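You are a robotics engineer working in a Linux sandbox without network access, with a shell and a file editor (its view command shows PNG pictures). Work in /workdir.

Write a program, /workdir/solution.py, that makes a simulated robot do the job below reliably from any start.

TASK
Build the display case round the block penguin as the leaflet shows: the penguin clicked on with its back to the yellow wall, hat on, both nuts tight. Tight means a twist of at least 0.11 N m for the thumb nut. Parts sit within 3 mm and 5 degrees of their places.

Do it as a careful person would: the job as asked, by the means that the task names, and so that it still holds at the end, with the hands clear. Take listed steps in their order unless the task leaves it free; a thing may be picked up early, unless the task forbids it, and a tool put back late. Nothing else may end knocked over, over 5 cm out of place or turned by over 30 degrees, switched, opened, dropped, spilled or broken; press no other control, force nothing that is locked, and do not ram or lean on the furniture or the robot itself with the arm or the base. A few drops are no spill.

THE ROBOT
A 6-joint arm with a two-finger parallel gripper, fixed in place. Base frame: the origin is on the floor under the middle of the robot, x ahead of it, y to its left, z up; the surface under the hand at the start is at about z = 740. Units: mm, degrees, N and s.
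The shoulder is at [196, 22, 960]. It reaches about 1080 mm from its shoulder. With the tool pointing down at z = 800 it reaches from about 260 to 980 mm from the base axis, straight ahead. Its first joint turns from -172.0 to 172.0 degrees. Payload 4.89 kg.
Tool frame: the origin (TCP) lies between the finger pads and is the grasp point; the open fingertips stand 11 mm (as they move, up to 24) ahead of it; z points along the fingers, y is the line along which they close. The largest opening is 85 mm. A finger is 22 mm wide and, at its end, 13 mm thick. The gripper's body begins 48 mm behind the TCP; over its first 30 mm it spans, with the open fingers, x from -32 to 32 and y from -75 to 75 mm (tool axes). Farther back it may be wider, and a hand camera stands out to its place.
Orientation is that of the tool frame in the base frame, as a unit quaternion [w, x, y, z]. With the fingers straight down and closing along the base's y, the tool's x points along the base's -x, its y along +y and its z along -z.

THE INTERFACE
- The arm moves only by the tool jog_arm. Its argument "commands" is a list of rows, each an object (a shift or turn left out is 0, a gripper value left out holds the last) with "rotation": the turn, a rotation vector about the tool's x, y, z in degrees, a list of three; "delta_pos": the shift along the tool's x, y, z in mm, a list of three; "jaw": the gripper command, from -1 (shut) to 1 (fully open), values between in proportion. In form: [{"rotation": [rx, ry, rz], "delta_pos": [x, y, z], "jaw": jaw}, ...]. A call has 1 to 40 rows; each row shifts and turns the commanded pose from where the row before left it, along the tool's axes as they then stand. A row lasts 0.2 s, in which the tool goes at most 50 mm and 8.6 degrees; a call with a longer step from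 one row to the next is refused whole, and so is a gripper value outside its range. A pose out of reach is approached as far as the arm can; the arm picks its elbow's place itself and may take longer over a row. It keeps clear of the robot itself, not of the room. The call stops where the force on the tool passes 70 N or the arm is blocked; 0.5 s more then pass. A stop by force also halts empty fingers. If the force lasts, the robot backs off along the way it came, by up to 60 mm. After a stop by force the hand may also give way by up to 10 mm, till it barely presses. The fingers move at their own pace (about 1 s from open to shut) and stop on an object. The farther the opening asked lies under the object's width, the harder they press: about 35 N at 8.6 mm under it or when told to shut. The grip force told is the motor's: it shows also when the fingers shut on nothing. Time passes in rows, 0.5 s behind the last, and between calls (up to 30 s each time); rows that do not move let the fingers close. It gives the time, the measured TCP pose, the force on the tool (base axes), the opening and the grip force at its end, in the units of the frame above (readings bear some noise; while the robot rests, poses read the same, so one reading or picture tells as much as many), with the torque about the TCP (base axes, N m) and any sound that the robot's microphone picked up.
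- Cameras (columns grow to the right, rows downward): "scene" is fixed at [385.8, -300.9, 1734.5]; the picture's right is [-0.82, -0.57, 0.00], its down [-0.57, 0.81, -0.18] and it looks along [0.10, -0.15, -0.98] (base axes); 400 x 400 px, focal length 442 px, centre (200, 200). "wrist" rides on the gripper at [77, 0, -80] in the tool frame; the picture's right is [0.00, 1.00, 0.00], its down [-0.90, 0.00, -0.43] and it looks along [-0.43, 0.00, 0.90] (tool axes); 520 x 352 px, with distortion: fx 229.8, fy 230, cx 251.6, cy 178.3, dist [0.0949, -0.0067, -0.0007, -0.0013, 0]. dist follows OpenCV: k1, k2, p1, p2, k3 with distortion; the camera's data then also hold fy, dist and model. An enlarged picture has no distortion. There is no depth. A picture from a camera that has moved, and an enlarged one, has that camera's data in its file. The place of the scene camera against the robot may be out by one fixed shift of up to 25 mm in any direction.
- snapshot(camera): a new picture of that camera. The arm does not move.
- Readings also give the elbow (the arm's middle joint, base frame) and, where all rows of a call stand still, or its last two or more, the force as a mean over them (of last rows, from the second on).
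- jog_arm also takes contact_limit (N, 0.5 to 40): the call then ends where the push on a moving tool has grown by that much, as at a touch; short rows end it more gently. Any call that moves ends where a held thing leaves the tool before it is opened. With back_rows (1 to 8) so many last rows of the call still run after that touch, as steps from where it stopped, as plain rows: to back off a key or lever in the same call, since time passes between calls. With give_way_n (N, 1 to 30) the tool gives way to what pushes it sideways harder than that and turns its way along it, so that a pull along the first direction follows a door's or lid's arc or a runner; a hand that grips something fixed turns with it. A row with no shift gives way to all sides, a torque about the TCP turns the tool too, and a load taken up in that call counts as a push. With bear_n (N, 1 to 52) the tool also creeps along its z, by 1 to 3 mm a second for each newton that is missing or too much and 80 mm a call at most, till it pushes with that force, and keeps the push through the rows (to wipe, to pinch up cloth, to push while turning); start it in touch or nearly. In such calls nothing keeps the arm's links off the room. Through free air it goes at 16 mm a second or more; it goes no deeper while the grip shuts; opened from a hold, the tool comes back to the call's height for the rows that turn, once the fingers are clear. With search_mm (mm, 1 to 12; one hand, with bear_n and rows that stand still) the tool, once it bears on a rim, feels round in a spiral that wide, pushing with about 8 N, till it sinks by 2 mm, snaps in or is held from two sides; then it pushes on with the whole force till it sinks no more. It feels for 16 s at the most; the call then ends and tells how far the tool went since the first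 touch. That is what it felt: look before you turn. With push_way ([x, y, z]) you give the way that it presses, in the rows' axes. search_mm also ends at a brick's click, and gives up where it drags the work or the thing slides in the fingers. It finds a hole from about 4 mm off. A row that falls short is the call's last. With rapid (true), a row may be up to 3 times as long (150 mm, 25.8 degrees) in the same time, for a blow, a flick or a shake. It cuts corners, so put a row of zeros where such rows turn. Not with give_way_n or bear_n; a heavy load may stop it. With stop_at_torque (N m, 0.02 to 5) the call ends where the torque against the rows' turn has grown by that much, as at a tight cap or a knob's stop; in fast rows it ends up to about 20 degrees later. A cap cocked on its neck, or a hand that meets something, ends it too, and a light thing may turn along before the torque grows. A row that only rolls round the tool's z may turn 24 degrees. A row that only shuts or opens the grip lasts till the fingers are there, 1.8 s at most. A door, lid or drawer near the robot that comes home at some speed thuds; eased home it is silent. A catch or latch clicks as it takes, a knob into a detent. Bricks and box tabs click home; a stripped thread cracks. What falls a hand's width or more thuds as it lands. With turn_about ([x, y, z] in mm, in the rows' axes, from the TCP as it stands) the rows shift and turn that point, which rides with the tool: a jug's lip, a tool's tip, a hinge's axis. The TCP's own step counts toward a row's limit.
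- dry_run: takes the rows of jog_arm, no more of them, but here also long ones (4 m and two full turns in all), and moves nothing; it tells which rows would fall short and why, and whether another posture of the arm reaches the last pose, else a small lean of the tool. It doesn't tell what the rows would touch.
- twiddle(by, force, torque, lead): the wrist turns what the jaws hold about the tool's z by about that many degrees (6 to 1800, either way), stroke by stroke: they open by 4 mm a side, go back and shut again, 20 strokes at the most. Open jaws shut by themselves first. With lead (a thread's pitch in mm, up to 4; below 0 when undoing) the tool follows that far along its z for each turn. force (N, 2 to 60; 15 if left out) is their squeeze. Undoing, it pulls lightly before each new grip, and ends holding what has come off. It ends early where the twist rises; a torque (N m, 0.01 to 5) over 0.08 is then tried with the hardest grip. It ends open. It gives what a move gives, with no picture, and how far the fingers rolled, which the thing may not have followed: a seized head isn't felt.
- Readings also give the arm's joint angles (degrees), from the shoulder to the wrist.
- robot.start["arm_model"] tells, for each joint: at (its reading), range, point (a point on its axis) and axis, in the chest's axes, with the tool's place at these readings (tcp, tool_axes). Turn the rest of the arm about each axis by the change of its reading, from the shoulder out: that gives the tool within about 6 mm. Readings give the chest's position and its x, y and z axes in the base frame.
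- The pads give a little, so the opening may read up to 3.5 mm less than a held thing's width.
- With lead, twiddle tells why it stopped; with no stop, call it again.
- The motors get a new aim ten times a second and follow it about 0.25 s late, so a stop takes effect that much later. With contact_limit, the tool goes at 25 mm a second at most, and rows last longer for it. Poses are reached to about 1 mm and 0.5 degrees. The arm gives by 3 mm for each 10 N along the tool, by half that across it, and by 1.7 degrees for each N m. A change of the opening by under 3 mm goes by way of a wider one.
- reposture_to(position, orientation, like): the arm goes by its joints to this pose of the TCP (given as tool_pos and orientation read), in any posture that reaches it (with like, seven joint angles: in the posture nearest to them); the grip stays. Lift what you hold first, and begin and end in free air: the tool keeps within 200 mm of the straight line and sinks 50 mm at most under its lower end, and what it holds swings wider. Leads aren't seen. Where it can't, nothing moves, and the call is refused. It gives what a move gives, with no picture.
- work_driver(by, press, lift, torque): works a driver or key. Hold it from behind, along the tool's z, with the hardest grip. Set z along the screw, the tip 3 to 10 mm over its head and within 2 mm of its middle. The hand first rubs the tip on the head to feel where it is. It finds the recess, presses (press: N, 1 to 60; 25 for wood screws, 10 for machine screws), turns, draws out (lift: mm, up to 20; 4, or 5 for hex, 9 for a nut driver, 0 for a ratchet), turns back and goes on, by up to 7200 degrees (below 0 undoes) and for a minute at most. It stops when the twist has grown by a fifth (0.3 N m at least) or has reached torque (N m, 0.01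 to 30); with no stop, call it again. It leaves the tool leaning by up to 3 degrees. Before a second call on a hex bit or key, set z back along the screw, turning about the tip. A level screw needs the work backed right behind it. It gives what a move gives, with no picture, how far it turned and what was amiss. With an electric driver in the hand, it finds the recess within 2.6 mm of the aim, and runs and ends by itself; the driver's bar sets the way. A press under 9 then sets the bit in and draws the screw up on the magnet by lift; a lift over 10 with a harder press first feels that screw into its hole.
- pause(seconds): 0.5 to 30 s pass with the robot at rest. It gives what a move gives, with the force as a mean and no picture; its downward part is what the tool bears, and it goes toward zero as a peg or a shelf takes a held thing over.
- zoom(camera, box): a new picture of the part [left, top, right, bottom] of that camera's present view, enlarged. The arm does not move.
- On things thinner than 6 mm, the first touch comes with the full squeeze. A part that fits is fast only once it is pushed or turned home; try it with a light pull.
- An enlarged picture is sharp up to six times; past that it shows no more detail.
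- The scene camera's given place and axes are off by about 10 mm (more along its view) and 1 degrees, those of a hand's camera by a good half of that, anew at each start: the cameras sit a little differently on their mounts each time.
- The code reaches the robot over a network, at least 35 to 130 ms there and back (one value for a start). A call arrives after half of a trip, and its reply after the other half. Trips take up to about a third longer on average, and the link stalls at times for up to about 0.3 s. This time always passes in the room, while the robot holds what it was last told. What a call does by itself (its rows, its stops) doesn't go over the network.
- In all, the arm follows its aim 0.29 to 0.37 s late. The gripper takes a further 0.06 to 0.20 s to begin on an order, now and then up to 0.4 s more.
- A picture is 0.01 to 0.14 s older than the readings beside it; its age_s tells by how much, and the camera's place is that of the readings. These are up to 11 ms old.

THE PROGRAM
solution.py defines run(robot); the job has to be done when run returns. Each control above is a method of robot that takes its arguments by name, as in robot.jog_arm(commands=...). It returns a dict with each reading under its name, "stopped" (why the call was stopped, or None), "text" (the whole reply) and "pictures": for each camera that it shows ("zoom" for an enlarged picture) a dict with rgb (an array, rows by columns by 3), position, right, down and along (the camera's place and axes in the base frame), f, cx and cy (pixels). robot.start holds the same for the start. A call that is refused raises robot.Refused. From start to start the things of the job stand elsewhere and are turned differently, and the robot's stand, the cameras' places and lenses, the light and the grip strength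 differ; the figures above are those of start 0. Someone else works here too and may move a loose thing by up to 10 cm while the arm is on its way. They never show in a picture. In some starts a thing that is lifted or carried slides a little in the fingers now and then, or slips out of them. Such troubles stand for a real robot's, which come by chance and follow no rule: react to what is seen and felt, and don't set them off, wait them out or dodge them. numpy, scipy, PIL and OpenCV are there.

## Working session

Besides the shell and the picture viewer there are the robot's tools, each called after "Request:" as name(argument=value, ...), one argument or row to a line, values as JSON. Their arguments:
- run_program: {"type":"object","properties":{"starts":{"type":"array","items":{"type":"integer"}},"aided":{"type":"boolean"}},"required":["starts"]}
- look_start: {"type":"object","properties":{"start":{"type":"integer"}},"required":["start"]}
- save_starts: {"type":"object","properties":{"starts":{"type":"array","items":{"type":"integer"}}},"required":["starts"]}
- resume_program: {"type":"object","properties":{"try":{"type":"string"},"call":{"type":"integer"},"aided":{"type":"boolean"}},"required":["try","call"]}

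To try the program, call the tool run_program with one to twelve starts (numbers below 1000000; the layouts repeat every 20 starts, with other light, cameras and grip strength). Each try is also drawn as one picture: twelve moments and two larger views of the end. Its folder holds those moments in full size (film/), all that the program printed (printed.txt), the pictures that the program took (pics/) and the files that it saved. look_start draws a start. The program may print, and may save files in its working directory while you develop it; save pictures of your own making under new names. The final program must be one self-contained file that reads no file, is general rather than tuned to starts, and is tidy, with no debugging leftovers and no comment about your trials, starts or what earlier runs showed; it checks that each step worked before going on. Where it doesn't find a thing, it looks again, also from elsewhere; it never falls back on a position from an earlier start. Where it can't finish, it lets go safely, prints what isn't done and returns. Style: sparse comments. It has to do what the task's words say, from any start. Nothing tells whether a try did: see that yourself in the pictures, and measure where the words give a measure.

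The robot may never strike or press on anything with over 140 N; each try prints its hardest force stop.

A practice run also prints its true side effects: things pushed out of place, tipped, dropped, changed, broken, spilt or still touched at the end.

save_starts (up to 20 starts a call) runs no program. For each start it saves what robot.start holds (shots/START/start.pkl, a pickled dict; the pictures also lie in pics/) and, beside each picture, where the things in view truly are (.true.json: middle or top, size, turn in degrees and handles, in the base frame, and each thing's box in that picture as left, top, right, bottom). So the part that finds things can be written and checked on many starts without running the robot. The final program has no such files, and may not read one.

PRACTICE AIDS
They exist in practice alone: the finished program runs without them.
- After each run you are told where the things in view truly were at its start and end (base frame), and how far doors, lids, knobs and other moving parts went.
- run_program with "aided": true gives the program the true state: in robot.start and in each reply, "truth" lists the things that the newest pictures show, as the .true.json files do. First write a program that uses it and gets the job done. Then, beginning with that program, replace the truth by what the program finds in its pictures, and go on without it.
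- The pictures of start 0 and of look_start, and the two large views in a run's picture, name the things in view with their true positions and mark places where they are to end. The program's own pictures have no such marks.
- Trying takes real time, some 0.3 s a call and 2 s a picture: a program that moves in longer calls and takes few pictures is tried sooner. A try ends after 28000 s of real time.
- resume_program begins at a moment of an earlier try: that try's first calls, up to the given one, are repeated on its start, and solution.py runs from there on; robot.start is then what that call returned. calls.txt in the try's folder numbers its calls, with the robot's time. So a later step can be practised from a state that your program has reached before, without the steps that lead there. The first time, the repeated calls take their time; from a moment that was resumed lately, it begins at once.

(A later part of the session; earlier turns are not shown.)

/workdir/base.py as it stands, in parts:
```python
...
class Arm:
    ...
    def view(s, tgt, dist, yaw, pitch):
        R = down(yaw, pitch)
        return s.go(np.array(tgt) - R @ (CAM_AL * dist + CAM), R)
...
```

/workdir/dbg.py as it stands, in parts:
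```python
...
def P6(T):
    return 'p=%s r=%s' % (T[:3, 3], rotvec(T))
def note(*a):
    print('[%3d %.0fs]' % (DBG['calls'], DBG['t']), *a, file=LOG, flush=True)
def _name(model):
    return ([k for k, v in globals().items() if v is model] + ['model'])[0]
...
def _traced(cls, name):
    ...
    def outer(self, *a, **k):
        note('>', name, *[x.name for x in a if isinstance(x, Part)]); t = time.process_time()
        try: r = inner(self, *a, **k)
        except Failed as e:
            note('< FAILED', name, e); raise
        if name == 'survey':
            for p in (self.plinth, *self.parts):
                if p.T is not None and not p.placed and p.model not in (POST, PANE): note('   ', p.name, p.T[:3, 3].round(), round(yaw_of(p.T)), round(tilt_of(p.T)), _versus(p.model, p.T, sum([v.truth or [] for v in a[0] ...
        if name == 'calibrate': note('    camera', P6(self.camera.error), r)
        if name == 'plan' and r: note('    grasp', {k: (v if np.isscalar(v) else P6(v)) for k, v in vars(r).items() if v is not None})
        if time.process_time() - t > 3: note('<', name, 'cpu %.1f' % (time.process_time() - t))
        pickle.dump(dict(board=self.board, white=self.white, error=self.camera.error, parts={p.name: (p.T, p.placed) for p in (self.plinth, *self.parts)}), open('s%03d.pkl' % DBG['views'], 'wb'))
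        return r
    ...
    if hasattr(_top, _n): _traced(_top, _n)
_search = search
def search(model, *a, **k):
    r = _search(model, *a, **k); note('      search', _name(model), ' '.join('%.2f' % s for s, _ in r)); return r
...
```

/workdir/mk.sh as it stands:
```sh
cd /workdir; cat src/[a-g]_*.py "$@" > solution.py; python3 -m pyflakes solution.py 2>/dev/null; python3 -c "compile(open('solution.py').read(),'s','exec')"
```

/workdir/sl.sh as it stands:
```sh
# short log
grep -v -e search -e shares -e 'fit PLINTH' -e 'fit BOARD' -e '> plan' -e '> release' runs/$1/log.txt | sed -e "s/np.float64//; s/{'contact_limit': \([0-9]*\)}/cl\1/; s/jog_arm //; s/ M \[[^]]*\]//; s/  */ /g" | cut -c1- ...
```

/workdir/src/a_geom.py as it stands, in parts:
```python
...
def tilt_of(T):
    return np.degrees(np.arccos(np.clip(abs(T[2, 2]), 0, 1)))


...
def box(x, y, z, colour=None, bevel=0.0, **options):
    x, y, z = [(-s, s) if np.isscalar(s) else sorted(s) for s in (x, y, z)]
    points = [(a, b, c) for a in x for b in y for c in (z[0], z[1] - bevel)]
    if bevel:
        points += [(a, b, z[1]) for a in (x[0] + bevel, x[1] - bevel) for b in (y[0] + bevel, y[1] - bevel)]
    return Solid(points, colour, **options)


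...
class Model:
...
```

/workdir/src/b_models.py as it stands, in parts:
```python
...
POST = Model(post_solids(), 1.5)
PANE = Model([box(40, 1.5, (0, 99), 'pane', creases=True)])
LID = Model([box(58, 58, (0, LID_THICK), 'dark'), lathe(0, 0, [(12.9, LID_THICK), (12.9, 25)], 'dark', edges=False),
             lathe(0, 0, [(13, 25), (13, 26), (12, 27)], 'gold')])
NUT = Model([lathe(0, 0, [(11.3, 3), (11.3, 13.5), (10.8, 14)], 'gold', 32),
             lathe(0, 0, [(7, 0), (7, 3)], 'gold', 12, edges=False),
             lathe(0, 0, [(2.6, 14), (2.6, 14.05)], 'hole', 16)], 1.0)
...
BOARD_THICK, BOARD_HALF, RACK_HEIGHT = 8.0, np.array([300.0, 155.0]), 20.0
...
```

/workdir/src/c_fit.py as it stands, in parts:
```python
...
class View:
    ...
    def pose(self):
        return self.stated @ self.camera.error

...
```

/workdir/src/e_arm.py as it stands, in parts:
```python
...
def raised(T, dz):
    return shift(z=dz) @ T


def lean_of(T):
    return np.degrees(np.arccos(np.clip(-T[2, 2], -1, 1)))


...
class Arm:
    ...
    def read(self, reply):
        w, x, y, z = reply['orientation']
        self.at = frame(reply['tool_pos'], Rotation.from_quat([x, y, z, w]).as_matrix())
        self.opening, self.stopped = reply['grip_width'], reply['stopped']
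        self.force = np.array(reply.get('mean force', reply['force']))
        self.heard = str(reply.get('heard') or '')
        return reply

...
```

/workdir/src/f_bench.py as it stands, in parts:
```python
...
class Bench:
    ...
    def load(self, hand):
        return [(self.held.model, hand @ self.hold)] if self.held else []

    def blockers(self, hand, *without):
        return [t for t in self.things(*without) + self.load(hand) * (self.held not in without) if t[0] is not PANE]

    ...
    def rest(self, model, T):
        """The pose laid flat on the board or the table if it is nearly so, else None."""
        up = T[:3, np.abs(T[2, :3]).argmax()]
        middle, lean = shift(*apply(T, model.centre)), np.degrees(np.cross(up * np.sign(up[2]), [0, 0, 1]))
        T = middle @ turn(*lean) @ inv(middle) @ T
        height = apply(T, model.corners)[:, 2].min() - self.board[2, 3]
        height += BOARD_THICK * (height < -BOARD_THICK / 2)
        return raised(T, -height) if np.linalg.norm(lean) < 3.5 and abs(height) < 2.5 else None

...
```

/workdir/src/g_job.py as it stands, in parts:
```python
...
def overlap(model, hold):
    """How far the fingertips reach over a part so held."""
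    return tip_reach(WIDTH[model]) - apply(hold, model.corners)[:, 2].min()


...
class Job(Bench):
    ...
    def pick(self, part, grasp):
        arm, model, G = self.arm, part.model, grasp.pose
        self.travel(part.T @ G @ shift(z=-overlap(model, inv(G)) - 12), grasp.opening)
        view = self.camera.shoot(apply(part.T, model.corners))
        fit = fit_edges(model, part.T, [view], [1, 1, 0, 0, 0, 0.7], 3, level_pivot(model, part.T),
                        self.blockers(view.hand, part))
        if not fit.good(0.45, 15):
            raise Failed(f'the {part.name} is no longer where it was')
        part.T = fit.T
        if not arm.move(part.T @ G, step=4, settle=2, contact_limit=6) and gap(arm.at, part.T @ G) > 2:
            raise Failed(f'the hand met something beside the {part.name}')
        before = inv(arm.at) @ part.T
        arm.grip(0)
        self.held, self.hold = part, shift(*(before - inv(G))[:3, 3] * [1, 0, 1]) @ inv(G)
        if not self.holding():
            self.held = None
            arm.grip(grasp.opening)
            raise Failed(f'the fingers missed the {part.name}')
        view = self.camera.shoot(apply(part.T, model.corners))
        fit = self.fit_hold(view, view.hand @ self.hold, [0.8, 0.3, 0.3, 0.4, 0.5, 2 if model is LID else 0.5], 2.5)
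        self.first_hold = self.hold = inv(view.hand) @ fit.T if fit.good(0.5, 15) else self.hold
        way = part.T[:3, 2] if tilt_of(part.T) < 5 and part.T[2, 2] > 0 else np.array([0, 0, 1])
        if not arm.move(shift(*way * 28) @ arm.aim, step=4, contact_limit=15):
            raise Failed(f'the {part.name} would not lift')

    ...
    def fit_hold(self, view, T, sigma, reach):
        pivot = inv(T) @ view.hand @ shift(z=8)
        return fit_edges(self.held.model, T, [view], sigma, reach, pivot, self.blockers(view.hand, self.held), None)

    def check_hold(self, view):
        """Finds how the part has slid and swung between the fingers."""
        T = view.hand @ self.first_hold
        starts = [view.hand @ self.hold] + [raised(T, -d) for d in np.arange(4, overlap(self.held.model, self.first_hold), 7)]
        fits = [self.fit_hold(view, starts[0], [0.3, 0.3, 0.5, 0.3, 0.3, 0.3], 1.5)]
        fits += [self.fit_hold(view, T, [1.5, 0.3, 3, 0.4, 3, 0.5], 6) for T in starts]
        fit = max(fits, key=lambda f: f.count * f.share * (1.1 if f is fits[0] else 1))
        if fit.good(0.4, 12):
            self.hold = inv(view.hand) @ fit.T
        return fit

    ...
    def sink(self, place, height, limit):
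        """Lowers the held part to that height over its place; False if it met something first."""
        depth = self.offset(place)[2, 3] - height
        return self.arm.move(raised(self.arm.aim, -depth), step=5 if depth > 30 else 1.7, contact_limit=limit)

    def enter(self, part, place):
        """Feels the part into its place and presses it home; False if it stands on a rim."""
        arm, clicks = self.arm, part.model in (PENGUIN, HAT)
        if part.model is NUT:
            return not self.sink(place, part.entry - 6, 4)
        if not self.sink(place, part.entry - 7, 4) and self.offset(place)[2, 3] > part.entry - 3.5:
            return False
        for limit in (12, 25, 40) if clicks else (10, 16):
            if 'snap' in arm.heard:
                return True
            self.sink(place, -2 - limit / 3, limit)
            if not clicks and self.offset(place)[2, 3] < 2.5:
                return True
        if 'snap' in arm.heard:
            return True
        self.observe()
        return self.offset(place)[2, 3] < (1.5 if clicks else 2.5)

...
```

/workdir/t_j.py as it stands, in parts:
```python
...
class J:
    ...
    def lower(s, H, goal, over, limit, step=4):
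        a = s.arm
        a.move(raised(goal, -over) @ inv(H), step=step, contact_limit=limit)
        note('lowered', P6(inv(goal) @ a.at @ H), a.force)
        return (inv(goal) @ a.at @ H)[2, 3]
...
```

View /tmp/a.jpg

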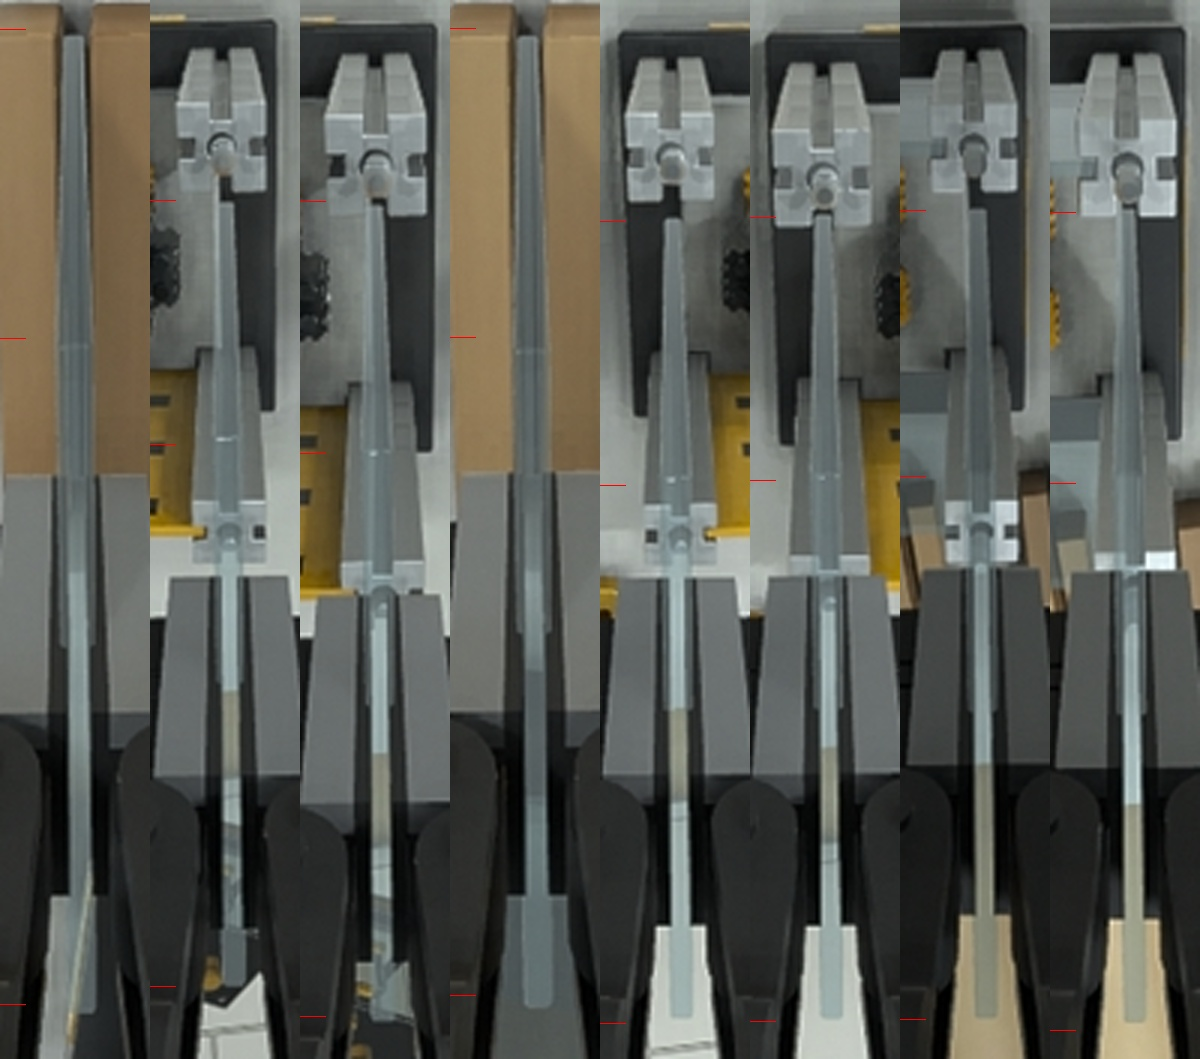

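```bash
cd /workdir && python3 - <<'EOF'
p='src/b_models.py';s=open(p).read()
s=s.replace("PANE = Model([box(40, 1.5, (0, 99), 'pane', creases=True)])","PANE = Model([box(40, 1.5, (0, 99), 'pane', creases=True)], 0.3)")
open(p,'w').write(s)
p='src/f_bench.py';s=open(p).read()
s=s.replace("        return raised(T, -height) if np.linalg.norm(lean) < 3.5 and abs(height) < 2.5 else None",
"        propped = np.degrees(BOARD_THICK / 2 / model.half[:2].max())\n        return raised(T, -height) if np.linalg.norm(lean) < max(0.55 * propped, 3) and abs(height) < 2.5 else None")
open(p,'w').write(s)
p='src/g_job.py';s=open(p).read()
old=s[s.index("        T = view.hand @ self.first_hold\n        starts"):s.index("        fit = max(fits, key=lambda f: f.count * f.share * (1.1")]
new='''        model, first, last = self.held.model, view.hand @ self.first_hold, view.hand @ self.hold
        sigma = [0.12 + max(tilt_of(self.first_hold), lean_of(view.hand)) / 25, 0.3, 3, 0.2, 0.1 if model is NUT else 3, 0.5]
        fits = [self.fit_hold(view, last, [0.1, 0.3, 0.3, 0.1, 0.1, 0.3], 1.5)]
        fits += [self.fit_hold(view, T, sigma, 6)
                 for T in [last] + [raised(first, -d) for d in np.arange(4, overlap(model, self.first_hold), 7)]]
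'''
s=s.replace(old,new)
s=s.replace("[0.8, 0.3, 0.3, 0.4, 0.5, 2 if model is LID else 0.5], 2.5)","[0.8, 0.3, 0.1, 0.2, 0.15, 2 if model is LID else 0.5], 2.5)")
s=s.replace("if not self.sink(place, part.entry - 7, 4) and","if not self.sink(place, part.entry - 7, 8 if clicks else 4) and")
open(p,'w').write(s)
p='dbg.py';s=open(p).read()
s=s.replace("_search = search\n",'''_check = Job.check_hold
def check_hold(self, view):
    pickle.dump(dict(model=_name(self.held.model), first=self.first_hold, hold=self.hold, others=[(_name(m), T) for m, T in self.blockers(view.hand, self.held)]), open('h%03d.pkl' % view.id, 'wb'))
    return _check(self, view)
Job.check_hold = check_hold
_search = search
''')
s=s.replace("        if name == 'plan' and r: note('    grasp', {k: (v if np.isscalar(v) else P6(v)) for k, v in vars(r).items() if v is not None})",
"        if name == 'plan' and r: note('    grasp merit %.1f open %d at %s lean %.0f' % (r.merit, r.opening, r.pose[:3, 3].round(), lean_of(r.pose)))\n        if name == 'inspect': note('    placed', r)")
open(p,'w').write(s)
EOF
cat > sm.py <<'EOF'
# compact summary of runs
import sys,re,glob,numpy as np
for pat in sys.argv[1:]:
  for run in sorted(glob.glob(f'/workdir/runs/{pat}*')):
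    L=open(run+'/log.txt').read().splitlines();out=[];cur=None;row=''
    print('==',run.split('/')[-1],[l.split('] ',1)[1].strip() for l in L if 'camera p' in l])
    for l in L:
        m=re.match(r'\[ *(\d+) (\d+)s\] (.*)',l)
        if not m: row+='\n'+l;continue
        c,t,b=m.groups();b=b.strip()
        m=re.match(r'> (examine|pick|insert|set_down|tighten|inspect|recover|survey|review) ?(.*)',b)
        if m:
            if m[1]=='examine' and m[2]!=cur: cur=m[2];row+=f'\n [{c}] {cur}:'
            elif m[1] in('set_down','recover','survey','examine'): row+=f' {m[1].upper()}[{c}]'
            stage=m[1]
        m=re.match(r'(f\d+) (\w+) (\w+) v \[.*?\] ([\d.]+) n(\d+) d \[(.*?)\] at.*?tilt ([\d.]+) ?(?:ERR \[(.*?)\] low \S+ yaw (\S+) tilt (\S+))?',b)
        if m and cur and m[3] not in('BOARD',) and stage!='tighten':
            d=np.array(m[6].split(),float);e=np.array(m[8].split(),float)-[-.5,-.3,-1.5] if m[8] else np.zeros(3)
            dt=float(m[7])-float(m[10]) if m[8] else 0
            tag=m[3][:2].lower() if m[3]=='PLINTH' else {'measure':'m','check_hold':'h'}.get(m[2],stage[0].upper())
            if m[3]!='PLINTH' or float(m[4])<.65 or np.abs(d).max()>1.5: row+=f' {tag}{float(m[4])*100:.0f}'
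            if m[2]=='check_hold' and np.abs(d).max()>1.5 or m[3]=='PLINTH' and np.abs(d).max()>1.5: row+='<'+' '.join('%.0f'%x for x in d)+'>'
            if np.hypot(*e[:2])>1.6 or abs(e[2])>2 or abs(dt)>1.7: row+=f'!{m[1]}('+' '.join('%.1f'%x for x in e)+' t%.0f)'%dt
        if b.startswith('grasp'): row+=' {'+b[12:]+'}' if 'lean 0' not in b or float(b.split()[2])<9 else ''
        if 'FAILED' in b: row+=f' **[{c}] {b[9:]}**'
        m=re.match(r"jog_arm \{(.*?)\} -> (.*?) \[.*?F \[(.*?)\].* w (\S+) \S+ ?(.*)",b)
        if m and (m[2]!='None' or m[5]): row+=' ('+m[1].replace("'contact_limit': ",'L')+('' if m[2]=='TOUCH' else ' '+m[2].replace('None','-'))+(' '+m[5].replace("{'heard': ",'').strip("'}") if m[5] else '')+')'
        m=re.match(r"twiddle .*? -> (.*?) \[.*'fingers rolled': (\d+)",b)
        if m: row+=f" tw{m[2]}"+('' if m[1]=='None' else 'T' if 'rose to the torque' in m[1] else ':'+m[1])
        if b=='placed False': row+=' NOTPLACED'
    print(row.strip('\n'))
EOF
python3 sm.py 018_start23; sh mk.sh dbg.py
```

```text
== 018_start23 ['camera p=[ -5.05  -0.86 -10.69] r=[-0.71 -0.72  0.27] True']
 SURVEY[11] SURVEY[32]
 [32] penguin: m61 m62 {t': np.float64(12.737613167611261), 'pose': 'p=[ 0.    0.   69.07] r=[127.28 127.28   0.  ]', 'opening': 51}} P70 P83 h79 h79!f020(2.0 0.3 -0.6 t0) h75!f022(2.2 0.0 -1.0 t0) (L12 snap) I84
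 [64] hat: m60 m59 {t': np.float64(12.737609506294397), 'pose': 'p=[ 0.    0.   27.07] r=[  0. 180.   0.]', 'opening': 51}} P65 P76 h79 h85 (L4) h88 h83 (L12 snap) I80
 [100] left post: m93 {t': np.float64(12.809295609929917), 'pose': 'p=[ 0.    0.   88.57] r=[  0. 180.   0.]', 'opening': 36}} P99 P97 h98!f043(1.3 -1.5 -0.4 t-0) h95 I95
 [130] right post: m93 {t': np.float64(12.787676162708614), 'pose': 'p=[ 0.    0.   88.57] r=[  0. 180.   0.]', 'opening': 36}} P99 P96 h97 h98 h99 I93
 [163] left pane: m94 {t': np.float64(11.20099337333312), 'pose': 'p=[ 0.    0.   95.58] r=[  0. 180.   0.]', 'opening': 21}} P90 P89 h90 h95 h88 h87 I99
 [198] right pane: m94 {t': np.float64(11.043770270248105), 'pose': 'p=[ 0.    0.   95.58] r=[  0. 180.   0.]', 'opening': 21}} P80 P91 h89 h88 h83 (L10) I100
 [230] front pane: m98 {t': np.float64(11.093348031477483), 'pose': 'p=[ 0.    0.   95.58] r=[  0. 180.   0.]', 'opening': 21}} P96 P90 h84 h84 (L10) I86
 [260] lid: m95 {t': np.float64(12.887567809424812), 'pose': 'p=[ 0.    0.   32.66] r=[  23.49 -178.46   -0.  ]', 'opening': 44}} P97 P88 h87!f096(1.4 -0.9 -0.3 t0) h83!f098(1.5 -1.6 -0.4 t1) h88!f100(0.8 -2.0 -0.6 t-1) h86 (L4) h88 h87 h82 (L4) h87 h87 h84 (L4) h87 h88 (L10) I95
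 [316] left nut: m86 {t': np.float64(11.951170956621304), 'pose': 'p=[ 0.   0.  27.7] r=[166.3  -68.88   0.  ]', 'opening': 40}} P84 P87 h97 h100!f127(2.0 -1.0 -1.0 t1) h100!f129(1.7 -0.9 -0.7 t-2) (L4) tw900 tw900 tw359T I62
 [354] right nut: m83 {t': np.float64(12.960360337991016), 'pose': 'p=[ 0.   0.  27.7] r=[  23.49 -178.46   -0.  ]', 'opening': 40}} P89 P86!f150(1.8 -0.5 -0.2 t0) h93 h97!f153(1.6 -0.4 0.1 t0) h100<1 0 -1 1 -3 -0>!f155(2.6 -0.8 -1.0 t3) h100!f157(2.4 -1.8 -1.5 t-3) (L4) tw900 tw900 tw529T I67
```

Request:
run_program(
  starts=[20,21,22,27,0,19],
  aided=true,
)

```text
start 20: the program ran to its end; ended at 716 s after 319 calls; force stops 0; side effects: none; picture: runs/019_start20/film.png
truly, at the start (base frame, mm): case plinth middle [463.0, -407.0, 815.0], turned 133.0 degrees; corner post middle [296.0, -499.0, 798.0], turned -135.0 degrees; corner post middle [246.0, -548.0, 798.0], turned -135.0 degrees; acrylic pane middle [567.0, -218.0, 797.0], turned -135.0 degrees; acrylic pane middle [606.0, -257.0, 797.0], turned -135.0 degrees; acrylic pane middle [644.0, -296.0, 797.0], turned -135.0 degrees; case lid middle [361.0, -682.0, 761.0], turned -147.0 degrees; block penguin middle [386.0, -505.0, 786.0], turned -123.0 degrees; red bobble hat middle [589.0, -480.0, 760.0], turned 12.0 degrees; thumb nut middle [370.0, -326.0, 747.0], turned 141.0 degrees; thumb nut middle [337.0, -440.0, 755.0], turned -36.0 degrees; case work board middle [501.0, -436.0, 754.0], turned -135.0 degrees
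truly, at the end (base frame, mm): case plinth middle [463.0, -407.0, 815.0], turned 133.0 degrees; corner post middle [529.0, -409.0, 818.0], turned -47.0 degrees; corner post middle [466.0, -342.0, 818.0], turned -137.0 degrees; acrylic pane middle [495.0, -440.0, 817.0], turned 43.0 degrees; acrylic pane middle [432.0, -374.0, 817.0], turned 43.0 degrees; acrylic pane middle [644.0, -296.0, 797.0], turned -135.0 degrees; case lid middle [361.0, -682.0, 761.0], turned -147.0 degrees; block penguin middle [466.0, -404.0, 811.0], turned 133.0 degrees; red bobble hat middle [463.0, -407.0, 851.0], turned -138.0 degrees; thumb nut middle [370.0, -326.0, 747.0], turned 141.0 degrees; thumb nut middle [337.0, -440.0, 755.0], turned -36.0 degrees; case work board middle [501.0, -436.0, 754.0], turned -135.0 degrees
penguin: the penguin is no longer where it was
Stopped: the right pane could not be fitted. Not done: right pane, front pane, lid, left nut, right nut
cpu 165 wall 669 pics 93

start 21: the program ran to its end; ended at 483 s after 198 calls; force stops 0; side effects: case penguin broken; picture: runs/019_start21/film.png
truly, at the start (base frame, mm): case plinth middle [467.0, -387.0, 815.0], turned -56.0 degrees; corner post middle [345.0, -496.0, 798.0], turned -139.0 degrees; corner post middle [292.0, -542.0, 798.0], turned -139.0 degrees; acrylic pane middle [634.0, -234.0, 797.0], turned -139.0 degrees; acrylic pane middle [670.0, -275.0, 797.0], turned -139.0 degrees; acrylic pane middle [706.0, -317.0, 797.0], turned -139.0 degrees; case lid middle [390.0, -664.0, 761.0], turned 116.0 degrees; block penguin middle [627.0, -518.0, 786.0], turned -21.0 degrees; red bobble hat middle [586.0, -636.0, 757.0], turned 130.0 degrees; thumb nut middle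 [437.0, -519.0, 755.0], turned 51.0 degrees; thumb nut middle [731.0, -491.0, 755.0], turned -18.0 degrees; case work board middle [554.0, -447.0, 754.0], turned -139.0 degrees
truly, at the end (base frame, mm): case plinth middle [467.0, -387.0, 815.0], turned -56.0 degrees; corner post middle [345.0, -496.0, 798.0], turned -139.0 degrees; corner post middle [292.0, -542.0, 798.0], turned -139.0 degrees; acrylic pane middle [634.0, -234.0, 797.0], turned -139.0 degrees; acrylic pane middle [670.0, -275.0, 797.0], turned -139.0 degrees; acrylic pane middle [706.0, -317.0, 797.0], turned -139.0 degrees; case lid middle [390.0, -664.0, 761.0], turned 116.0 degrees; block penguin middle [-5268.0, 6114.0, -59962.0], turned -21.0 degrees; red bobble hat middle [586.0, -636.0, 757.0], turned 130.0 degrees; thumb nut middle [437.0, -519.0, 755.0], turned 51.0 degrees; thumb nut middle [731.0, -491.0, 755.0], turned -18.0 degrees; folded yellow t-shirt middle [187.0, -760.0, 771.0], turned -134.0 degrees; case work board middle [554.0, -447.0, 754.0], turned -139.0 degrees; folded yellow t-shirt middle [197.0, -764.0, 750.0], turned -136.0 degrees; crumpled yellow t-shirt middle [389.0, -938.0, 773.0]; case leaflet middle [776.0, -671.0, 873.0], turned -138.0 degrees
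penguin: the fingers missed the penguin
penguin: the penguin was not found
penguin: the penguin was not found
Stopped: the penguin could not be fitted. Not done: penguin, hat, left post, right post, left pane, right pane, front pane, lid, left nut, right nut
cpu 197 wall 554 pics 64

start 22: the program ran to its end; ended at 763 s after 358 calls; force stops 0; side effects: none; picture: runs/019_start22/film.png
truly, at the start (base frame, mm): case plinth middle [500.0, -394.0, 815.0], turned -135.0 degrees; corner post middle [334.0, -497.0, 798.0], turned -135.0 degrees; corner post middle [285.0, -547.0, 798.0], turned -135.0 degrees; acrylic pane middle [603.0, -214.0, 797.0], turned -135.0 degrees; acrylic pane middle [642.0, -253.0, 797.0], turned -135.0 degrees; acrylic pane middle [681.0, -292.0, 797.0], turned -135.0 degrees; case lid middle [429.0, -683.0, 761.0], turned -173.0 degrees; block penguin middle [622.0, -554.0, 786.0], turned 116.0 degrees; red bobble hat middle [558.0, -477.0, 760.0], turned 30.0 degrees; thumb nut middle [498.0, -530.0, 755.0], turned 16.0 degrees; thumb nut middle [725.0, -233.0, 755.0], turned -129.0 degrees; folded yellow t-shirt middle [188.0, -760.0, 771.0], turned -134.0 degrees; folded yellow t-shirt middle [197.0, -764.0, 750.0], turned -136.0 degrees; case work board middle [539.0, -433.0, 754.0], turned -135.0 degrees
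truly, at the end (base frame, mm): case plinth middle [500.0, -394.0, 815.0], turned -135.0 degrees; corner post middle [500.0, -329.0, 818.0], turned -44.0 degrees; corner post middle [435.0, -394.0, 818.0], turned -45.0 degrees; acrylic pane middle [467.0, -362.0, 817.0], turned -135.0 degrees; case lid middle [500.0, -394.0, 881.0], turned 46.0 degrees; block penguin middle [497.0, -391.0, 811.0], turned -135.0 degrees; thumb nut middle [498.0, -530.0, 755.0], turned 16.0 degrees; thumb nut middle [483.0, -247.0, 747.0], turned 88.0 degrees; case work board middle [539.0, -433.0, 754.0], turned -135.0 degrees
left nut: the left nut did not take the thread
left nut: the left nut cannot be grasped
left nut: the left nut cannot be grasped
Stopped: the left nut could not be fitted. Not done: left nut, right nut
cpu 174 wall 747 pics 107

start 27: the program ran to its end; ended at 1067 s after 437 calls; force stops 0; side effects: none; picture: runs/019_start27/film.png
truly, at the start (base frame, mm): case plinth middle [422.0, -308.0, 815.0], turned -124.0 degrees; corner post middle [240.0, -399.0, 798.0], turned -137.0 degrees; corner post middle [189.0, -446.0, 798.0], turned -137.0 degrees; acrylic pane middle [519.0, -126.0, 797.0], turned -137.0 degrees; acrylic pane middle [556.0, -166.0, 797.0], turned -137.0 degrees; acrylic pane middle [594.0, -207.0, 797.0], turned -137.0 degrees; case lid middle [365.0, -513.0, 761.0], turned -138.0 degrees; block penguin middle [224.0, -535.0, 786.0], turned 30.0 degrees; red bobble hat middle [604.0, -103.0, 760.0], turned 159.0 degrees; thumb nut middle [684.0, -250.0, 755.0], turned -84.0 degrees; thumb nut middle [548.0, -362.0, 755.0], turned 18.0 degrees; case work board middle [447.0, -342.0, 754.0], turned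 -137.0 degrees
truly, at the end (base frame, mm): case plinth middle [421.0, -308.0, 815.0], turned -124.0 degrees; corner post middle [357.0, -320.0, 818.0], turned -34.0 degrees; case lid middle [422.0, -308.0, 881.0], turned 56.0 degrees; thumb nut middle [314.0, -464.0, 755.0], turned -109.0 degrees; thumb nut middle [548.0, -363.0, 755.0], turned 18.0 degrees; case work board middle [447.0, -342.0, 754.0], turned -137.0 degrees; folded yellow t-shirt middle [91.0, -658.0, 750.0], turned -136.0 degrees; folded yellow t-shirt middle [81.0, -654.0, 771.0], turned -134.0 degrees; case leaflet middle [643.0, -587.0, 873.0], turned -129.0 degrees; crumpled yellow t-shirt middle [284.0, -832.0, 773.0]
left nut: the left nut did not take the thread
left nut: the left nut was not found
Stopped: the left nut could not be fitted. Not done: left nut, right nut
cpu 267 wall 932 pics 129

start 0: the program ran to its end; ended at 472 s after 195 calls; force stops 0; side effects: none; picture: runs/019_start0/film.png
truly, at the start (base frame, mm): case plinth middle [463.0, -407.0, 815.0], turned 133.0 degrees; corner post middle [296.0, -499.0, 798.0], turned -135.0 degrees; corner post middle [246.0, -548.0, 798.0], turned -135.0 degrees; acrylic pane middle [567.0, -218.0, 797.0], turned -135.0 degrees; acrylic pane middle [606.0, -257.0, 797.0], turned -135.0 degrees; acrylic pane middle [644.0, -296.0, 797.0], turned -135.0 degrees; case lid middle [361.0, -682.0, 761.0], turned -147.0 degrees; block penguin middle [386.0, -505.0, 786.0], turned -123.0 degrees; red bobble hat middle [589.0, -480.0, 760.0], turned 12.0 degrees; thumb nut middle [370.0, -326.0, 747.0], turned 141.0 degrees; thumb nut middle [337.0, -440.0, 755.0], turned -36.0 degrees; case work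 board middle [501.0, -436.0, 754.0], turned -135.0 degrees
truly, at the end (base frame, mm): case plinth middle [463.0, -407.0, 815.0], turned 133.0 degrees; corner post middle [296.0, -499.0, 798.0], turned -135.0 degrees; corner post middle [246.0, -548.0, 798.0], turned -135.0 degrees; acrylic pane middle [567.0, -218.0, 797.0], turned -135.0 degrees; acrylic pane middle [606.0, -257.0, 797.0], turned -135.0 degrees; acrylic pane middle [644.0, -296.0, 797.0], turned -135.0 degrees; case lid middle [361.0, -682.0, 761.0], turned -147.0 degrees; block penguin middle [527.0, -344.0, 773.0], turned 136.0 degrees; red bobble hat middle [589.0, -480.0, 760.0], turned 12.0 degrees; thumb nut middle [370.0, -326.0, 747.0], turned 141.0 degrees; thumb nut middle [337.0, -440.0, 755.0], turned -36.0 degrees; folded yellow t-shirt middle [117.0, -760.0, 771.0], turned -134.0 degrees; case work board middle [501.0, -436.0, 754.0], turned -135.0 degrees; folded yellow t-shirt middle [127.0, -764.0, 750.0], turned -136.0 degrees; crumpled yellow t-shirt middle [319.0, -938.0, 773.0]
penguin: the penguin slipped out
penguin: the penguin was not found
penguin: the penguin was not found
Stopped: the penguin could not be fitted. Not done: penguin, hat, left post, right post, left pane, right pane, front pane, lid, left nut, right nut
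cpu 195 wall 539 pics 63

start 19: the program ran to its end; ended at 998 s after 406 calls; force stops 0; side effects: case nut1 is still touched; picture: runs/019_start19/film.png
truly, at the start (base frame, mm): case plinth middle [397.0, -443.0, 815.0], turned 47.0 degrees; corner post middle [194.0, -504.0, 798.0], turned -136.0 degrees; corner post middle [143.0, -552.0, 798.0], turned -136.0 degrees; acrylic pane middle [469.0, -228.0, 797.0], turned -136.0 degrees; acrylic pane middle [507.0, -267.0, 797.0], turned -136.0 degrees; acrylic pane middle [545.0, -307.0, 797.0], turned -136.0 degrees; case lid middle [366.0, -624.0, 761.0], turned -123.0 degrees; block penguin middle [191.0, -603.0, 786.0], turned 115.0 degrees; red bobble hat middle [569.0, -453.0, 760.0], turned -82.0 degrees; thumb nut middle [244.0, -572.0, 755.0], turned -41.0 degrees; thumb nut middle [231.0, -521.0, 755.0], turned -65.0 degrees; case work board middle [400.0, -444.0, 754.0], turned -136.0 degrees; case leaflet middle [679.0, -594.0, 873.0], turned -133.0 degrees
truly, at the end (base frame, mm): case plinth middle [397.0, -443.0, 815.0], turned 47.0 degrees; corner post middle [463.0, -440.0, 818.0], turned -42.0 degrees; acrylic pane middle [428.0, -409.0, 817.0], turned -43.0 degrees; acrylic pane middle [431.0, -474.0, 817.0], turned -133.0 degrees; case lid middle [397.0, -442.0, 881.0], turned 137.0 degrees; block penguin middle [400.0, -445.0, 811.0], turned 47.0 degrees; thumb nut middle [391.0, -496.0, 923.0], turned -50.0 degrees; thumb nut middle [231.0, -521.0, 755.0], turned -65.0 degrees; case work board middle [400.0, -444.0, 754.0], turned -136.0 degrees; case leaflet middle [679.0, -594.0, 873.0], turned -133.0 degrees
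left nut: the left nut did not take the thread
left nut: the left nut did not take the thread
Stopped: the left nut could not be fitted. Not done: left nut, right nut
cpu 228 wall 937 pics 116
```

```bash
cd /workdir; python3 sm.py 019_start21 019_start0 019_start20 | cut -c1-700; sh sl.sh 019_start21 | grep -A14 '> examine penguin' | head -22; grep -B8 -A3 'slipped out' runs/019_start0/log.txt | cut -c1-330
```

```text
== 019_start21 ['camera p=[ 1.41 -4.39  1.04] r=[-0.48 -0.52  0.19] True']
 SURVEY[11] SURVEY[32]
 [32] penguin: m70 m69 P72 ( - crash) **[45] pick the fingers missed the penguin** RECOVER[45] EXAMINE[46] m26!f017(5897.1 -6630.2 60747.3 t0) m36!f018(5910.5 -6646.4 60740.3 t39) SURVEY[61] EXAMINE[61] m29!f019(5903.4 -6635.8 60739.2 t0) m31!f020(5901.3 -6633.5 60739.3 t0) SURVEY[76] EXAMINE[76] m5!f021(5762.6 -6318.3 60741.8 t4) m13!f022(5732.8 -6302.6 60741.1 t25) SURVEY[92] EXAMINE[92] m21!f023(5916.7 -6381.1 60727.6 t90) m19!f024(5881.0 -6383.4 60728.4 t72) SURVEY[107] EXAMINE[107] m5!f025(5822.4 -6273.8 60722.3 t90) m4!f026(5824.3 -6275.8 60722.2 t90) SURVEY[122] RECOVER[122] EXAMINE[122] m8!f027(5490.4 -6579.9 60722.3 t90) m8!f028(5490.4 -6580.0 60722.3 t90) SURVEY[137] EXAMINE[137] m
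== 019_start0 ['camera p=[-0.19 -1.39 10.11] r=[-0.2  -0.13 -0.49] True']
 SURVEY[11] SURVEY[32]
 [32] penguin: m62 m62 {1.8 open 51 at [-0. -8. 73.] lean 8} P72 P75 **[49] insert the penguin slipped out** RECOVER[49] SURVEY[58] EXAMINE[58] m19!f018(8.6 7.2 5.4 t-25) m39!f019(0.9 -3.5 5.8 t-102) SURVEY[73] EXAMINE[73] m10!f020(-91.0 163.4 4.9 t-115) m32!f021(-130.6 183.2 -3.6 t-40) SURVEY[89] EXAMINE[89] m11!f022(-287.0 -38.1 4.9 t-115) m12!f023(-288.8 -39.0 1.9 t-114) SURVEY[104] EXAMINE[104] m15!f024(-57.2 189.9 -12.2 t-25) m13!f025(-56.0 189.8 -12.2 t-25) SURVEY[119] RECOVER[119] EXAMINE[119] m7!f026(-340.1 -106.1 2.8 t-26) m12!f027(-368.0 -66.7 -8.9 t-37) SURVEY[134] EXAMINE[134] m30!f028(11.8 4.8 -4.1 t-25) m39!f029(-13.1 -1.3 -3.8 t-45) SURVEY[149] EXAMINE[149] m10!f030(-85.1 158.
== 019_start20 ['camera p=[2.4  1.69 7.33] r=[-0.55  0.25 -0.19] True']
 SURVEY[11] SURVEY[32]
 [32] penguin: m68 m68 {1.6 open 51 at [-0. -8. 73.] lean 8} P0!f016(44.2 72.2 0.1 t0) **[42] pick the penguin is no longer where it was** RECOVER[42] EXAMINE[43] m3!f017(41.9 71.4 -0.1 t0) m20!f018(32.8 33.6 -2.3 t25) SURVEY[58] EXAMINE[58] m72 m72 P68 P75 h76 h76 h74 (L12 snap) I82
 [90] hat: m63 m63 P54 P63 h62!f035(1.8 0.7 0.5 t0) h70!f037(1.4 1.0 0.4 t0) h70 (L12 snap) I78
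 [122] left post: m91 P96 P97 h99 h96 (L10) I92
 [152] right post: m91 P98 P99 h97 h97 h95 h95 I90
 [187] left pane: m97 P98 P87 h89 h94 h94 h82 (L4) (L10) I98
 [221] right pane: m93 P88 P96!f080(1.5 0.6 0.7 t-0) h93!f082(1.6 0.3 0.9 t0) h95!f084(1.7 0.3 0.9 t0) h91 h90!f088(1.7 0.0 0.9 t0) (L10) I73!f090(0.8 -0.2 4.0 t0) NOTPLACED EXAMINE[255] m92 {6.0 open 10 at [  0.   0. 103.] lean 0} P91 P90 h84!f095(1.8 0.3 0.9 t0) h94!f097(1.7 0.1 0.9 t0) h93!f099(1.6 0.3 0.9 t0) (L10) I82!f101(0.6 0.0 3.9 t0) NOTPLACED EXAMINE[287] m93 {6.8 open 10 at [  0.   0. 103.] lean 0} P98!f103(1.5 0.6 0.7 t0) P94 h89!f105(1.5 0.6 0.8 t0)!f106(1.7 0.1 0.9 t0) h89 h92!f109(1.6 0.9 0.4 t0) (L10) I76!f112(1.3 0.3 4.3 t0) NOTPLACED
[ 32 61s] > examine penguin
[ 38 95s] f014 measure PENGUIN v [12, 13] 0.70 n447 d [-1. -1.2 -1.7 0. 0. -1.9] at [ 628.1 -513.6 746.4] yaw -21.3 tilt 0.0 ERR [-0.3 0.7 -1.8] low -1.6 yaw -0 tilt 0
[ 38 95s] f015 measure PENGUIN v [12, 13] 0.69 n442 d [ 0. -0. -0. -0. -0. 0.] at [ 628.1 -513.6 746.4] yaw -21.3 tilt 0.0 ERR [-0.3 0.7 -1.8] low -1.6 yaw -0 tilt 0
[ 38 95s] < examine cpu 8.2
[ 38 95s] grasp merit 12.6 open 51 at [ 0. 0. 69.] lean 0
[ 38 95s] > pick penguin
[ 42 112s] f016 fit PENGUIN v [14] 0.72 n187 d [-0.3 -0.1 0. 0. 0. 0.4] at [ 627.8 -513.6 746.4] yaw -20.8 tilt 0.0 ERR [-0.7 0.7 -1.8] low -1.6 yaw 0 tilt 0
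[ 44 118s] {} -> None [629.6, -513.9, 815.3] F [-0.09, -0.04, -0.07] w 54.1 44.0 {'heard': 'crash'}
[ 45 120s] < FAILED pick the fingers missed the penguin
[ 45 120s] > recover penguin
[ 46 123s] > examine penguin
[ 52 135s] f017 measure PENGUIN v [15, 16] 0.26 n169 d [ 1.7 1.5 -0.4 -0. 0. 0.9] at [ 629.9 -512.8 746. ] yaw -19.9 tilt 0.0 ERR [ 5896.6 -6630.5 60745.8] low 60746.0 yaw 1 tilt 0
[ 52 135s] f018 measure PENGUIN v [15, 16] 0.36 n183 d [ 24.4 11.5 4. 39.2 -1.7 -19.4] at [ 656.8 -510.3 750. ] yaw -38.4 tilt 39.0 ERR [ 5910. -6646.7 60738.8] low 60732.5 yaw -17 tilt 0
[ 52 135s] < examine cpu 7.5
[ 61 153s] > survey penguin
[ 61 153s] plinth [ 467. -386. 746.] -55 0 ERR [-0.3 1. -1.2] low -1.9 yaw 1 tilt 0
[ 61 153s] penguin [ 634. -516. 741.] 7 0 ERR [ 5902.9 -6633.6 60740.4] low 60740.6 yaw 28 tilt 0
[ 61 153s] hat [ 588. -640. 739.] 62 0 ERR [ 2.2 -3.5 -5.7] low -0.7 yaw 22 tilt 22
[ 61 153s] lid [ 389. -664. 744.] 27 0 ERR [-0.7 -0.3 -3.8] low -4.3 yaw 1 tilt 0
[ 61 153s] left nut [ 733. -490. 747.] -1 0 ERR [ 1.6 0.9 -1. ] low -1.0 yaw 2 tilt 0
[ 61 153s] right nut [ 436. -518. 746.] -33 0 ERR [-0.5 0.8 -2.1] low -2.1 yaw 6 tilt 0
[ 61 153s] < survey cpu 5.2
[ 38 90s] < examine cpu 8.0
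[ 38 90s] > plan penguin
[ 38 90s]     grasp merit 1.8 open 51 at [-0. -8. 73.] lean 8
[ 38 90s] < plan cpu 11.6
[ 38 90s] > pick penguin
[ 42 116s] f016 fit PENGUIN v [14] 0.72 n230 d [-0.1 -0.3  0.   0.   0.   0.5] at [ 389.2 -507.4  747. ] yaw -123.9 tilt 0.0 ERR [-0.1 -0.2 -1.3] low -1.0 yaw -1 tilt 0
[ 45 122s] f017 fit PENGUIN v [15] 0.75 n197 d [ 0.1  0.4  0.   0.  -0.1  0.1] at [ 389.3 -506.7  747.1] yaw -123.5 tilt 0.2 ERR [-0.2  0.4 -1.1] low -1.0 yaw 1 tilt 0
[ 46 124s] > insert penguin
[ 49 133s] < FAILED insert the penguin slipped out
[ 49 133s] > recover penguin
[ 58 145s] > survey penguin
[ 58 145s]       search PENGUIN 0.60 0.60 0.59 0.59 0.59 0.58 0.56 0.54
```

```bash
cd /workdir && ls runs/019_start21/film runs/019_start21/pics | head -30; sed -n 40,47p runs/019_start21/calls.txt; python3 - <<'EOF'
import cv2,pickle,numpy as np
ims=[]
for r,i in (('019_start21',14),('019_start21',15),('019_start0',15),('019_start0',16),('019_start0',19),('019_start0',20)):
    d=pickle.load(open(f'runs/{r}/v{i:03d}.pkl','rb'));ims.append(d['rgb'][:,:,::-1])
cv2.imwrite('/tmp/a.jpg',np.vstack([np.hstack(ims[:3]),np.hstack(ims[3:])]))
EOF
```

```text
runs/019_start21/film:
00_0s.png
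01_31s.png
02_50s.png
03_104s.png
04_127s.png
05_150s.png
06_188s.png
07_237s.png
08_287s.png
09_362s.png
10_427s.png
11_483s.png

runs/019_start21/pics:
000_scene.json
000_scene.png
000_wrist.json
000_wrist.png
002_zoom.json
002_zoom.png
006_zoom.json
006_zoom.png
009_zoom.json
009_zoom.png
013_zoom.json
013_zoom.png
017_zoom.json
017_zoom.png
021_zoom.json
40 107.8 s jog_arm
41 112.3 s jog_arm
42 112.4 s zoom
43 116.0 s jog_arm
44 117.9 s jog_arm
45 119.8 s jog_arm
46 122.7 s jog_arm
47 125.0 s jog_arm
```

View /tmp/a.jpg

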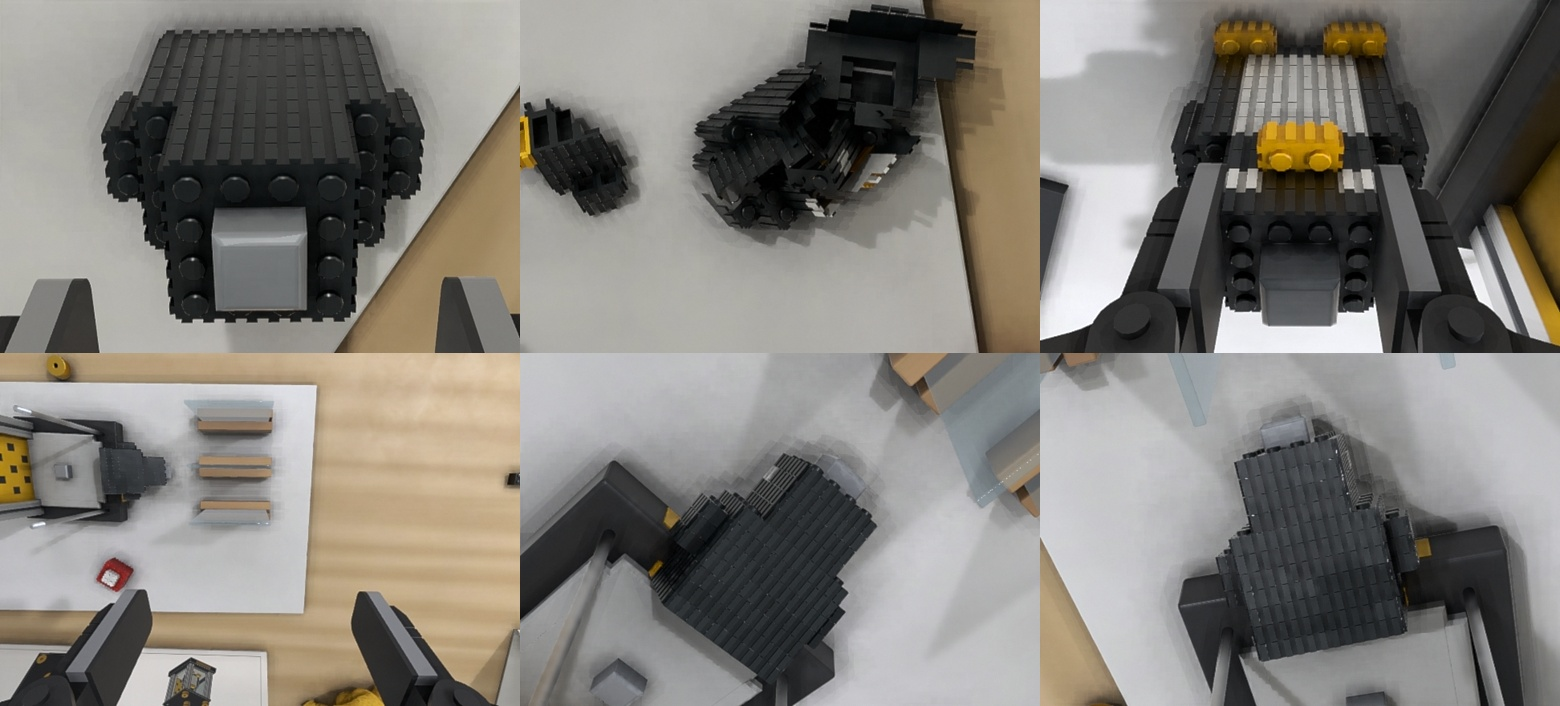

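```bash
cd /workdir && sed -n 45,52p runs/019_start0/calls.txt; ls runs/019_start0/film | tr '\n' ' '; for r in 22 27 19; do python3 sm.py 019_start$r | cut -c1-520; done; for r in runs/018* runs/019*; do echo $r $(grep -o ' w 3[12]\.[0-9] [0-9.]*' $r/log.txt | head -1); done
```

```text
45 121.8 s zoom
46 124.3 s jog_arm
47 126.7 s jog_arm
48 130.6 s jog_arm
49 133.2 s jog_arm
50 134.1 s jog_arm
51 137.8 s jog_arm
52 137.9 s zoom
00_0s.png 01_29s.png 02_47s.png 03_90s.png 04_124s.png 05_153s.png 06_201s.png 07_244s.png 08_290s.png 09_344s.png 10_410s.png 11_472s.png == 019_start22 ['camera p=[-5.52  3.21 -4.33] r=[-0.27  0.51  0.45] True']
 SURVEY[11] SURVEY[32]
 [32] penguin: m73 m73 P65 P70 h70 h78 h77 (L12 snap) I82
 [64] hat: m57 m58 {5.6 open 51 at [-0. -7. 31.] lean 24} P53 P67 h77 h75 h77 h79 (L12 snap) I88
 [98] left post: m88 P97 P96 h99 h98 h99 h99 (L10) I96
 [132] right post: m92 P96 P94 h98 h100 h100 (L10) I91
 [164] left pane: m96 P86 P85 h87 h88 h81 h87 (L10) I97
 [198] right pane: m90 P93 P90 h91 h89 h87 h88 (L10) I98
 [232] front pane: m92 P92 P87 h89 h86 h90 h93 (L10) I93
 [266] lid: m78 m80 P84 P89 h89 h91 h88 h88 (L4) h90 (L4) h88 h89 (L10) I91
 [310] left nut: m76 m76 P85 P89!f126(0.2 1.7 -0.2 t0) h93 h91 pl79<0 -3 -0 -0 0 0>!f130(-1.9 2.7 0.4 t0) h91!f132(-2.1 3.0 0.4 t0) (L4) tw140:the grip shut on nothing **[335] tighten the left nut did not take the thread** RECOVER[335] SURVEY[345] EXAMINE[345] m70!f138(0.0 0.5 -0.4 t-180) m67!f139(0.0 0.5 -0.4 t-180) **[351] plan the left nut cannot be grasped** RECOVER[351] EXAMINE[352] m70!f140(-0.1 0.8 -0.3 t-180) m69!f141(-0.1 0.7 -0.3 t-180) **[358] plan the left nut cannot be grasped** RECOVER[358]
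== 019_start27 ['camera p=[3.16 0.45 6.69] r=[-0.12  0.9   1.24] True']
 SURVEY[11] SURVEY[32]
 [32] penguin: m56 m56 P63 P68 h76<0 1 -4 0 -0 0>!f018(2.3 -0.2 -0.5 t-0) h87!f020(1.9 0.3 -0.5 t0) h85!f022(2.1 -0.1 -1.4 t0) (L12 snap) I85
 [64] hat: m55 m55 P67 P64 h64 h63 (L12 snap) I83
 [94] left post: m88 P95 P99 h95 h96 h94!f043(1.1 1.2 -0.1 t0) (L10) I96
 [126] right post: m94 P99 P99 h96 h97 h96 h98 (L10) I95
 [160] left pane: m95 P93 P90 h90!f063(1.5 0.8 0.2 t0) h86 h92 (L10) I86!f070(0.6 1.8 2.6 t1)
 [192] right pane: m96 P97 P85 h91<4 -0 -2 -0 -3 -0>!f074(-0.6 1.7 -2.6 t3) h88!f076(-1.5 1.5 -2.0 t-3) h84!f078(-1.1 1.7 -2.3 t-3) h87!f080(-1.3 1.7 -2.3 t-3) (L4) h82!f082(-1.5 1.4 -2.4 t-3) (L4) (L10) (L16) h85<-5 -0 1 0 3 0>!f084(1.1 0.5 -2.8 t-2) h88!f086(0.9 0.3 -2.3 t-1) h81!f088(0.6 0.4 -2.7 t-2) h86!f090(0.6 0.5 -2.8 t-2) I79
 [242] front pane: m92 P99 P93 h86 h88 (L10) I89
 [272] lid: m95 P97 P91!f105(1.3 1.0 -0.1 t0) h87 h90 h90 (L10) I91
 [304] left nut: m66 m63 P89 P87 h90 pl79<0 -3 -0 0 -0 0>!f119(-2.0 2.2 0.4 t0) h88!f121(-1.8 2.1 0.4 t0) h90!f123(-2.0 2.1 0.4 t0) (L4) tw160:the grip shut on nothing **[329] tighten the left nut did not take the thread** RECOVER[329] SURVEY[339] EXAMINE[339] m35!f129(-0.3 -0.3 -1.5 t-92) m43!f130(-0.1 -0.6 -1.8 t-97) SURVEY[354] EXAMINE[354] m9!f131(-265.9 -367.1 8.7 t-90) m27!f132(-267.4 -368.2 4.1 t-101) SURVEY[370] EXAMINE[370] m11!f133(-255.8 -373.2 4.0 t-90) m28!f134(-265.3 -368.7 4.0 t-104) SURVEY[385] EXAM
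== 019_start19 ['camera p=[ -2.28   1.74 -21.31] r=[-0.11  0.23  0.7 ] True']
 SURVEY[11] SURVEY[32]
 [32] penguin: m66 m67 {6.1 open 45 at [ 0.  0. 69.] lean 0} P73 P65 h78 h74 h79!f022(0.1 -0.2 -0.7 t-2) (L8) h79!f024(1.1 -0.1 -0.8 t-2) (L8) h76 (L8) h76 h79!f030(0.7 -0.4 -1.1 t-2) h79!f032(0.9 0.6 -1.5 t-2) (L8) h76!f034(0.8 -0.4 -0.5 t-2) h75 h75 (L8) h78!f040(0.8 -0.2 -1.4 t-2) (L12 snap) I67
 [92] hat: m56 m54 P56 P65 h74 h75 (L12 snap) I77
 [122] left post: m89 P94 P96 h98 h91 (L10) I90
 [152] right post: m90 P99 P98 h99 h99<0 0 -2 0 -0 -0> I90
 [183] left pane: m94 P99 P93 h92 h85 (L10) I98
 [213] right pane: m95 P98 P94 h95 h95 h95 h94 (L10) I95
 [247] front pane: m96 P96 P98 h90 h86 (L10) I99
 [277] lid: m95 P98 P93 h91 h92 (L10) I93
 [307] left nut: m83 P91 P85 h100 pl65<2 1 0 -0 -0 0>!f116(0.6 2.6 0.4 t0) h98 pl63!f118(0.4 2.6 0.4 t0) h98!f120(0.3 2.8 0.4 t0) (L4) tw210:the grip shut on nothing tw180:the grip shut on nothing **[335] tighten the left nut did not take the thread** RECOVER[335] SURVEY[345] EXAMINE[345] m9!f131(-61.0 -245.5 -4.0 t90) m18!f132(-74.8 -273.9 -4.1 t90) SURVEY[360] EXAMINE[360] m24!f133(-1.4 -1.5 -0.1 t0) m74 {-3.3 open 29 at [ 0. 15. 29.] lean 34} P76 P96 SET_DOWN[374] h79 (L4) EXAMINE[382] m78 m79 P84 P84 h96!f143(0
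runs/018_start23 w 32.1 27.5
runs/018_start26 w 31.7 33.8
runs/019_start0
runs/019_start19 w 32.1 34.4
runs/019_start20 w 32.2 29.7
runs/019_start21
runs/019_start22 w 32.1 35.0
runs/019_start27 w 32.2 22.1
```

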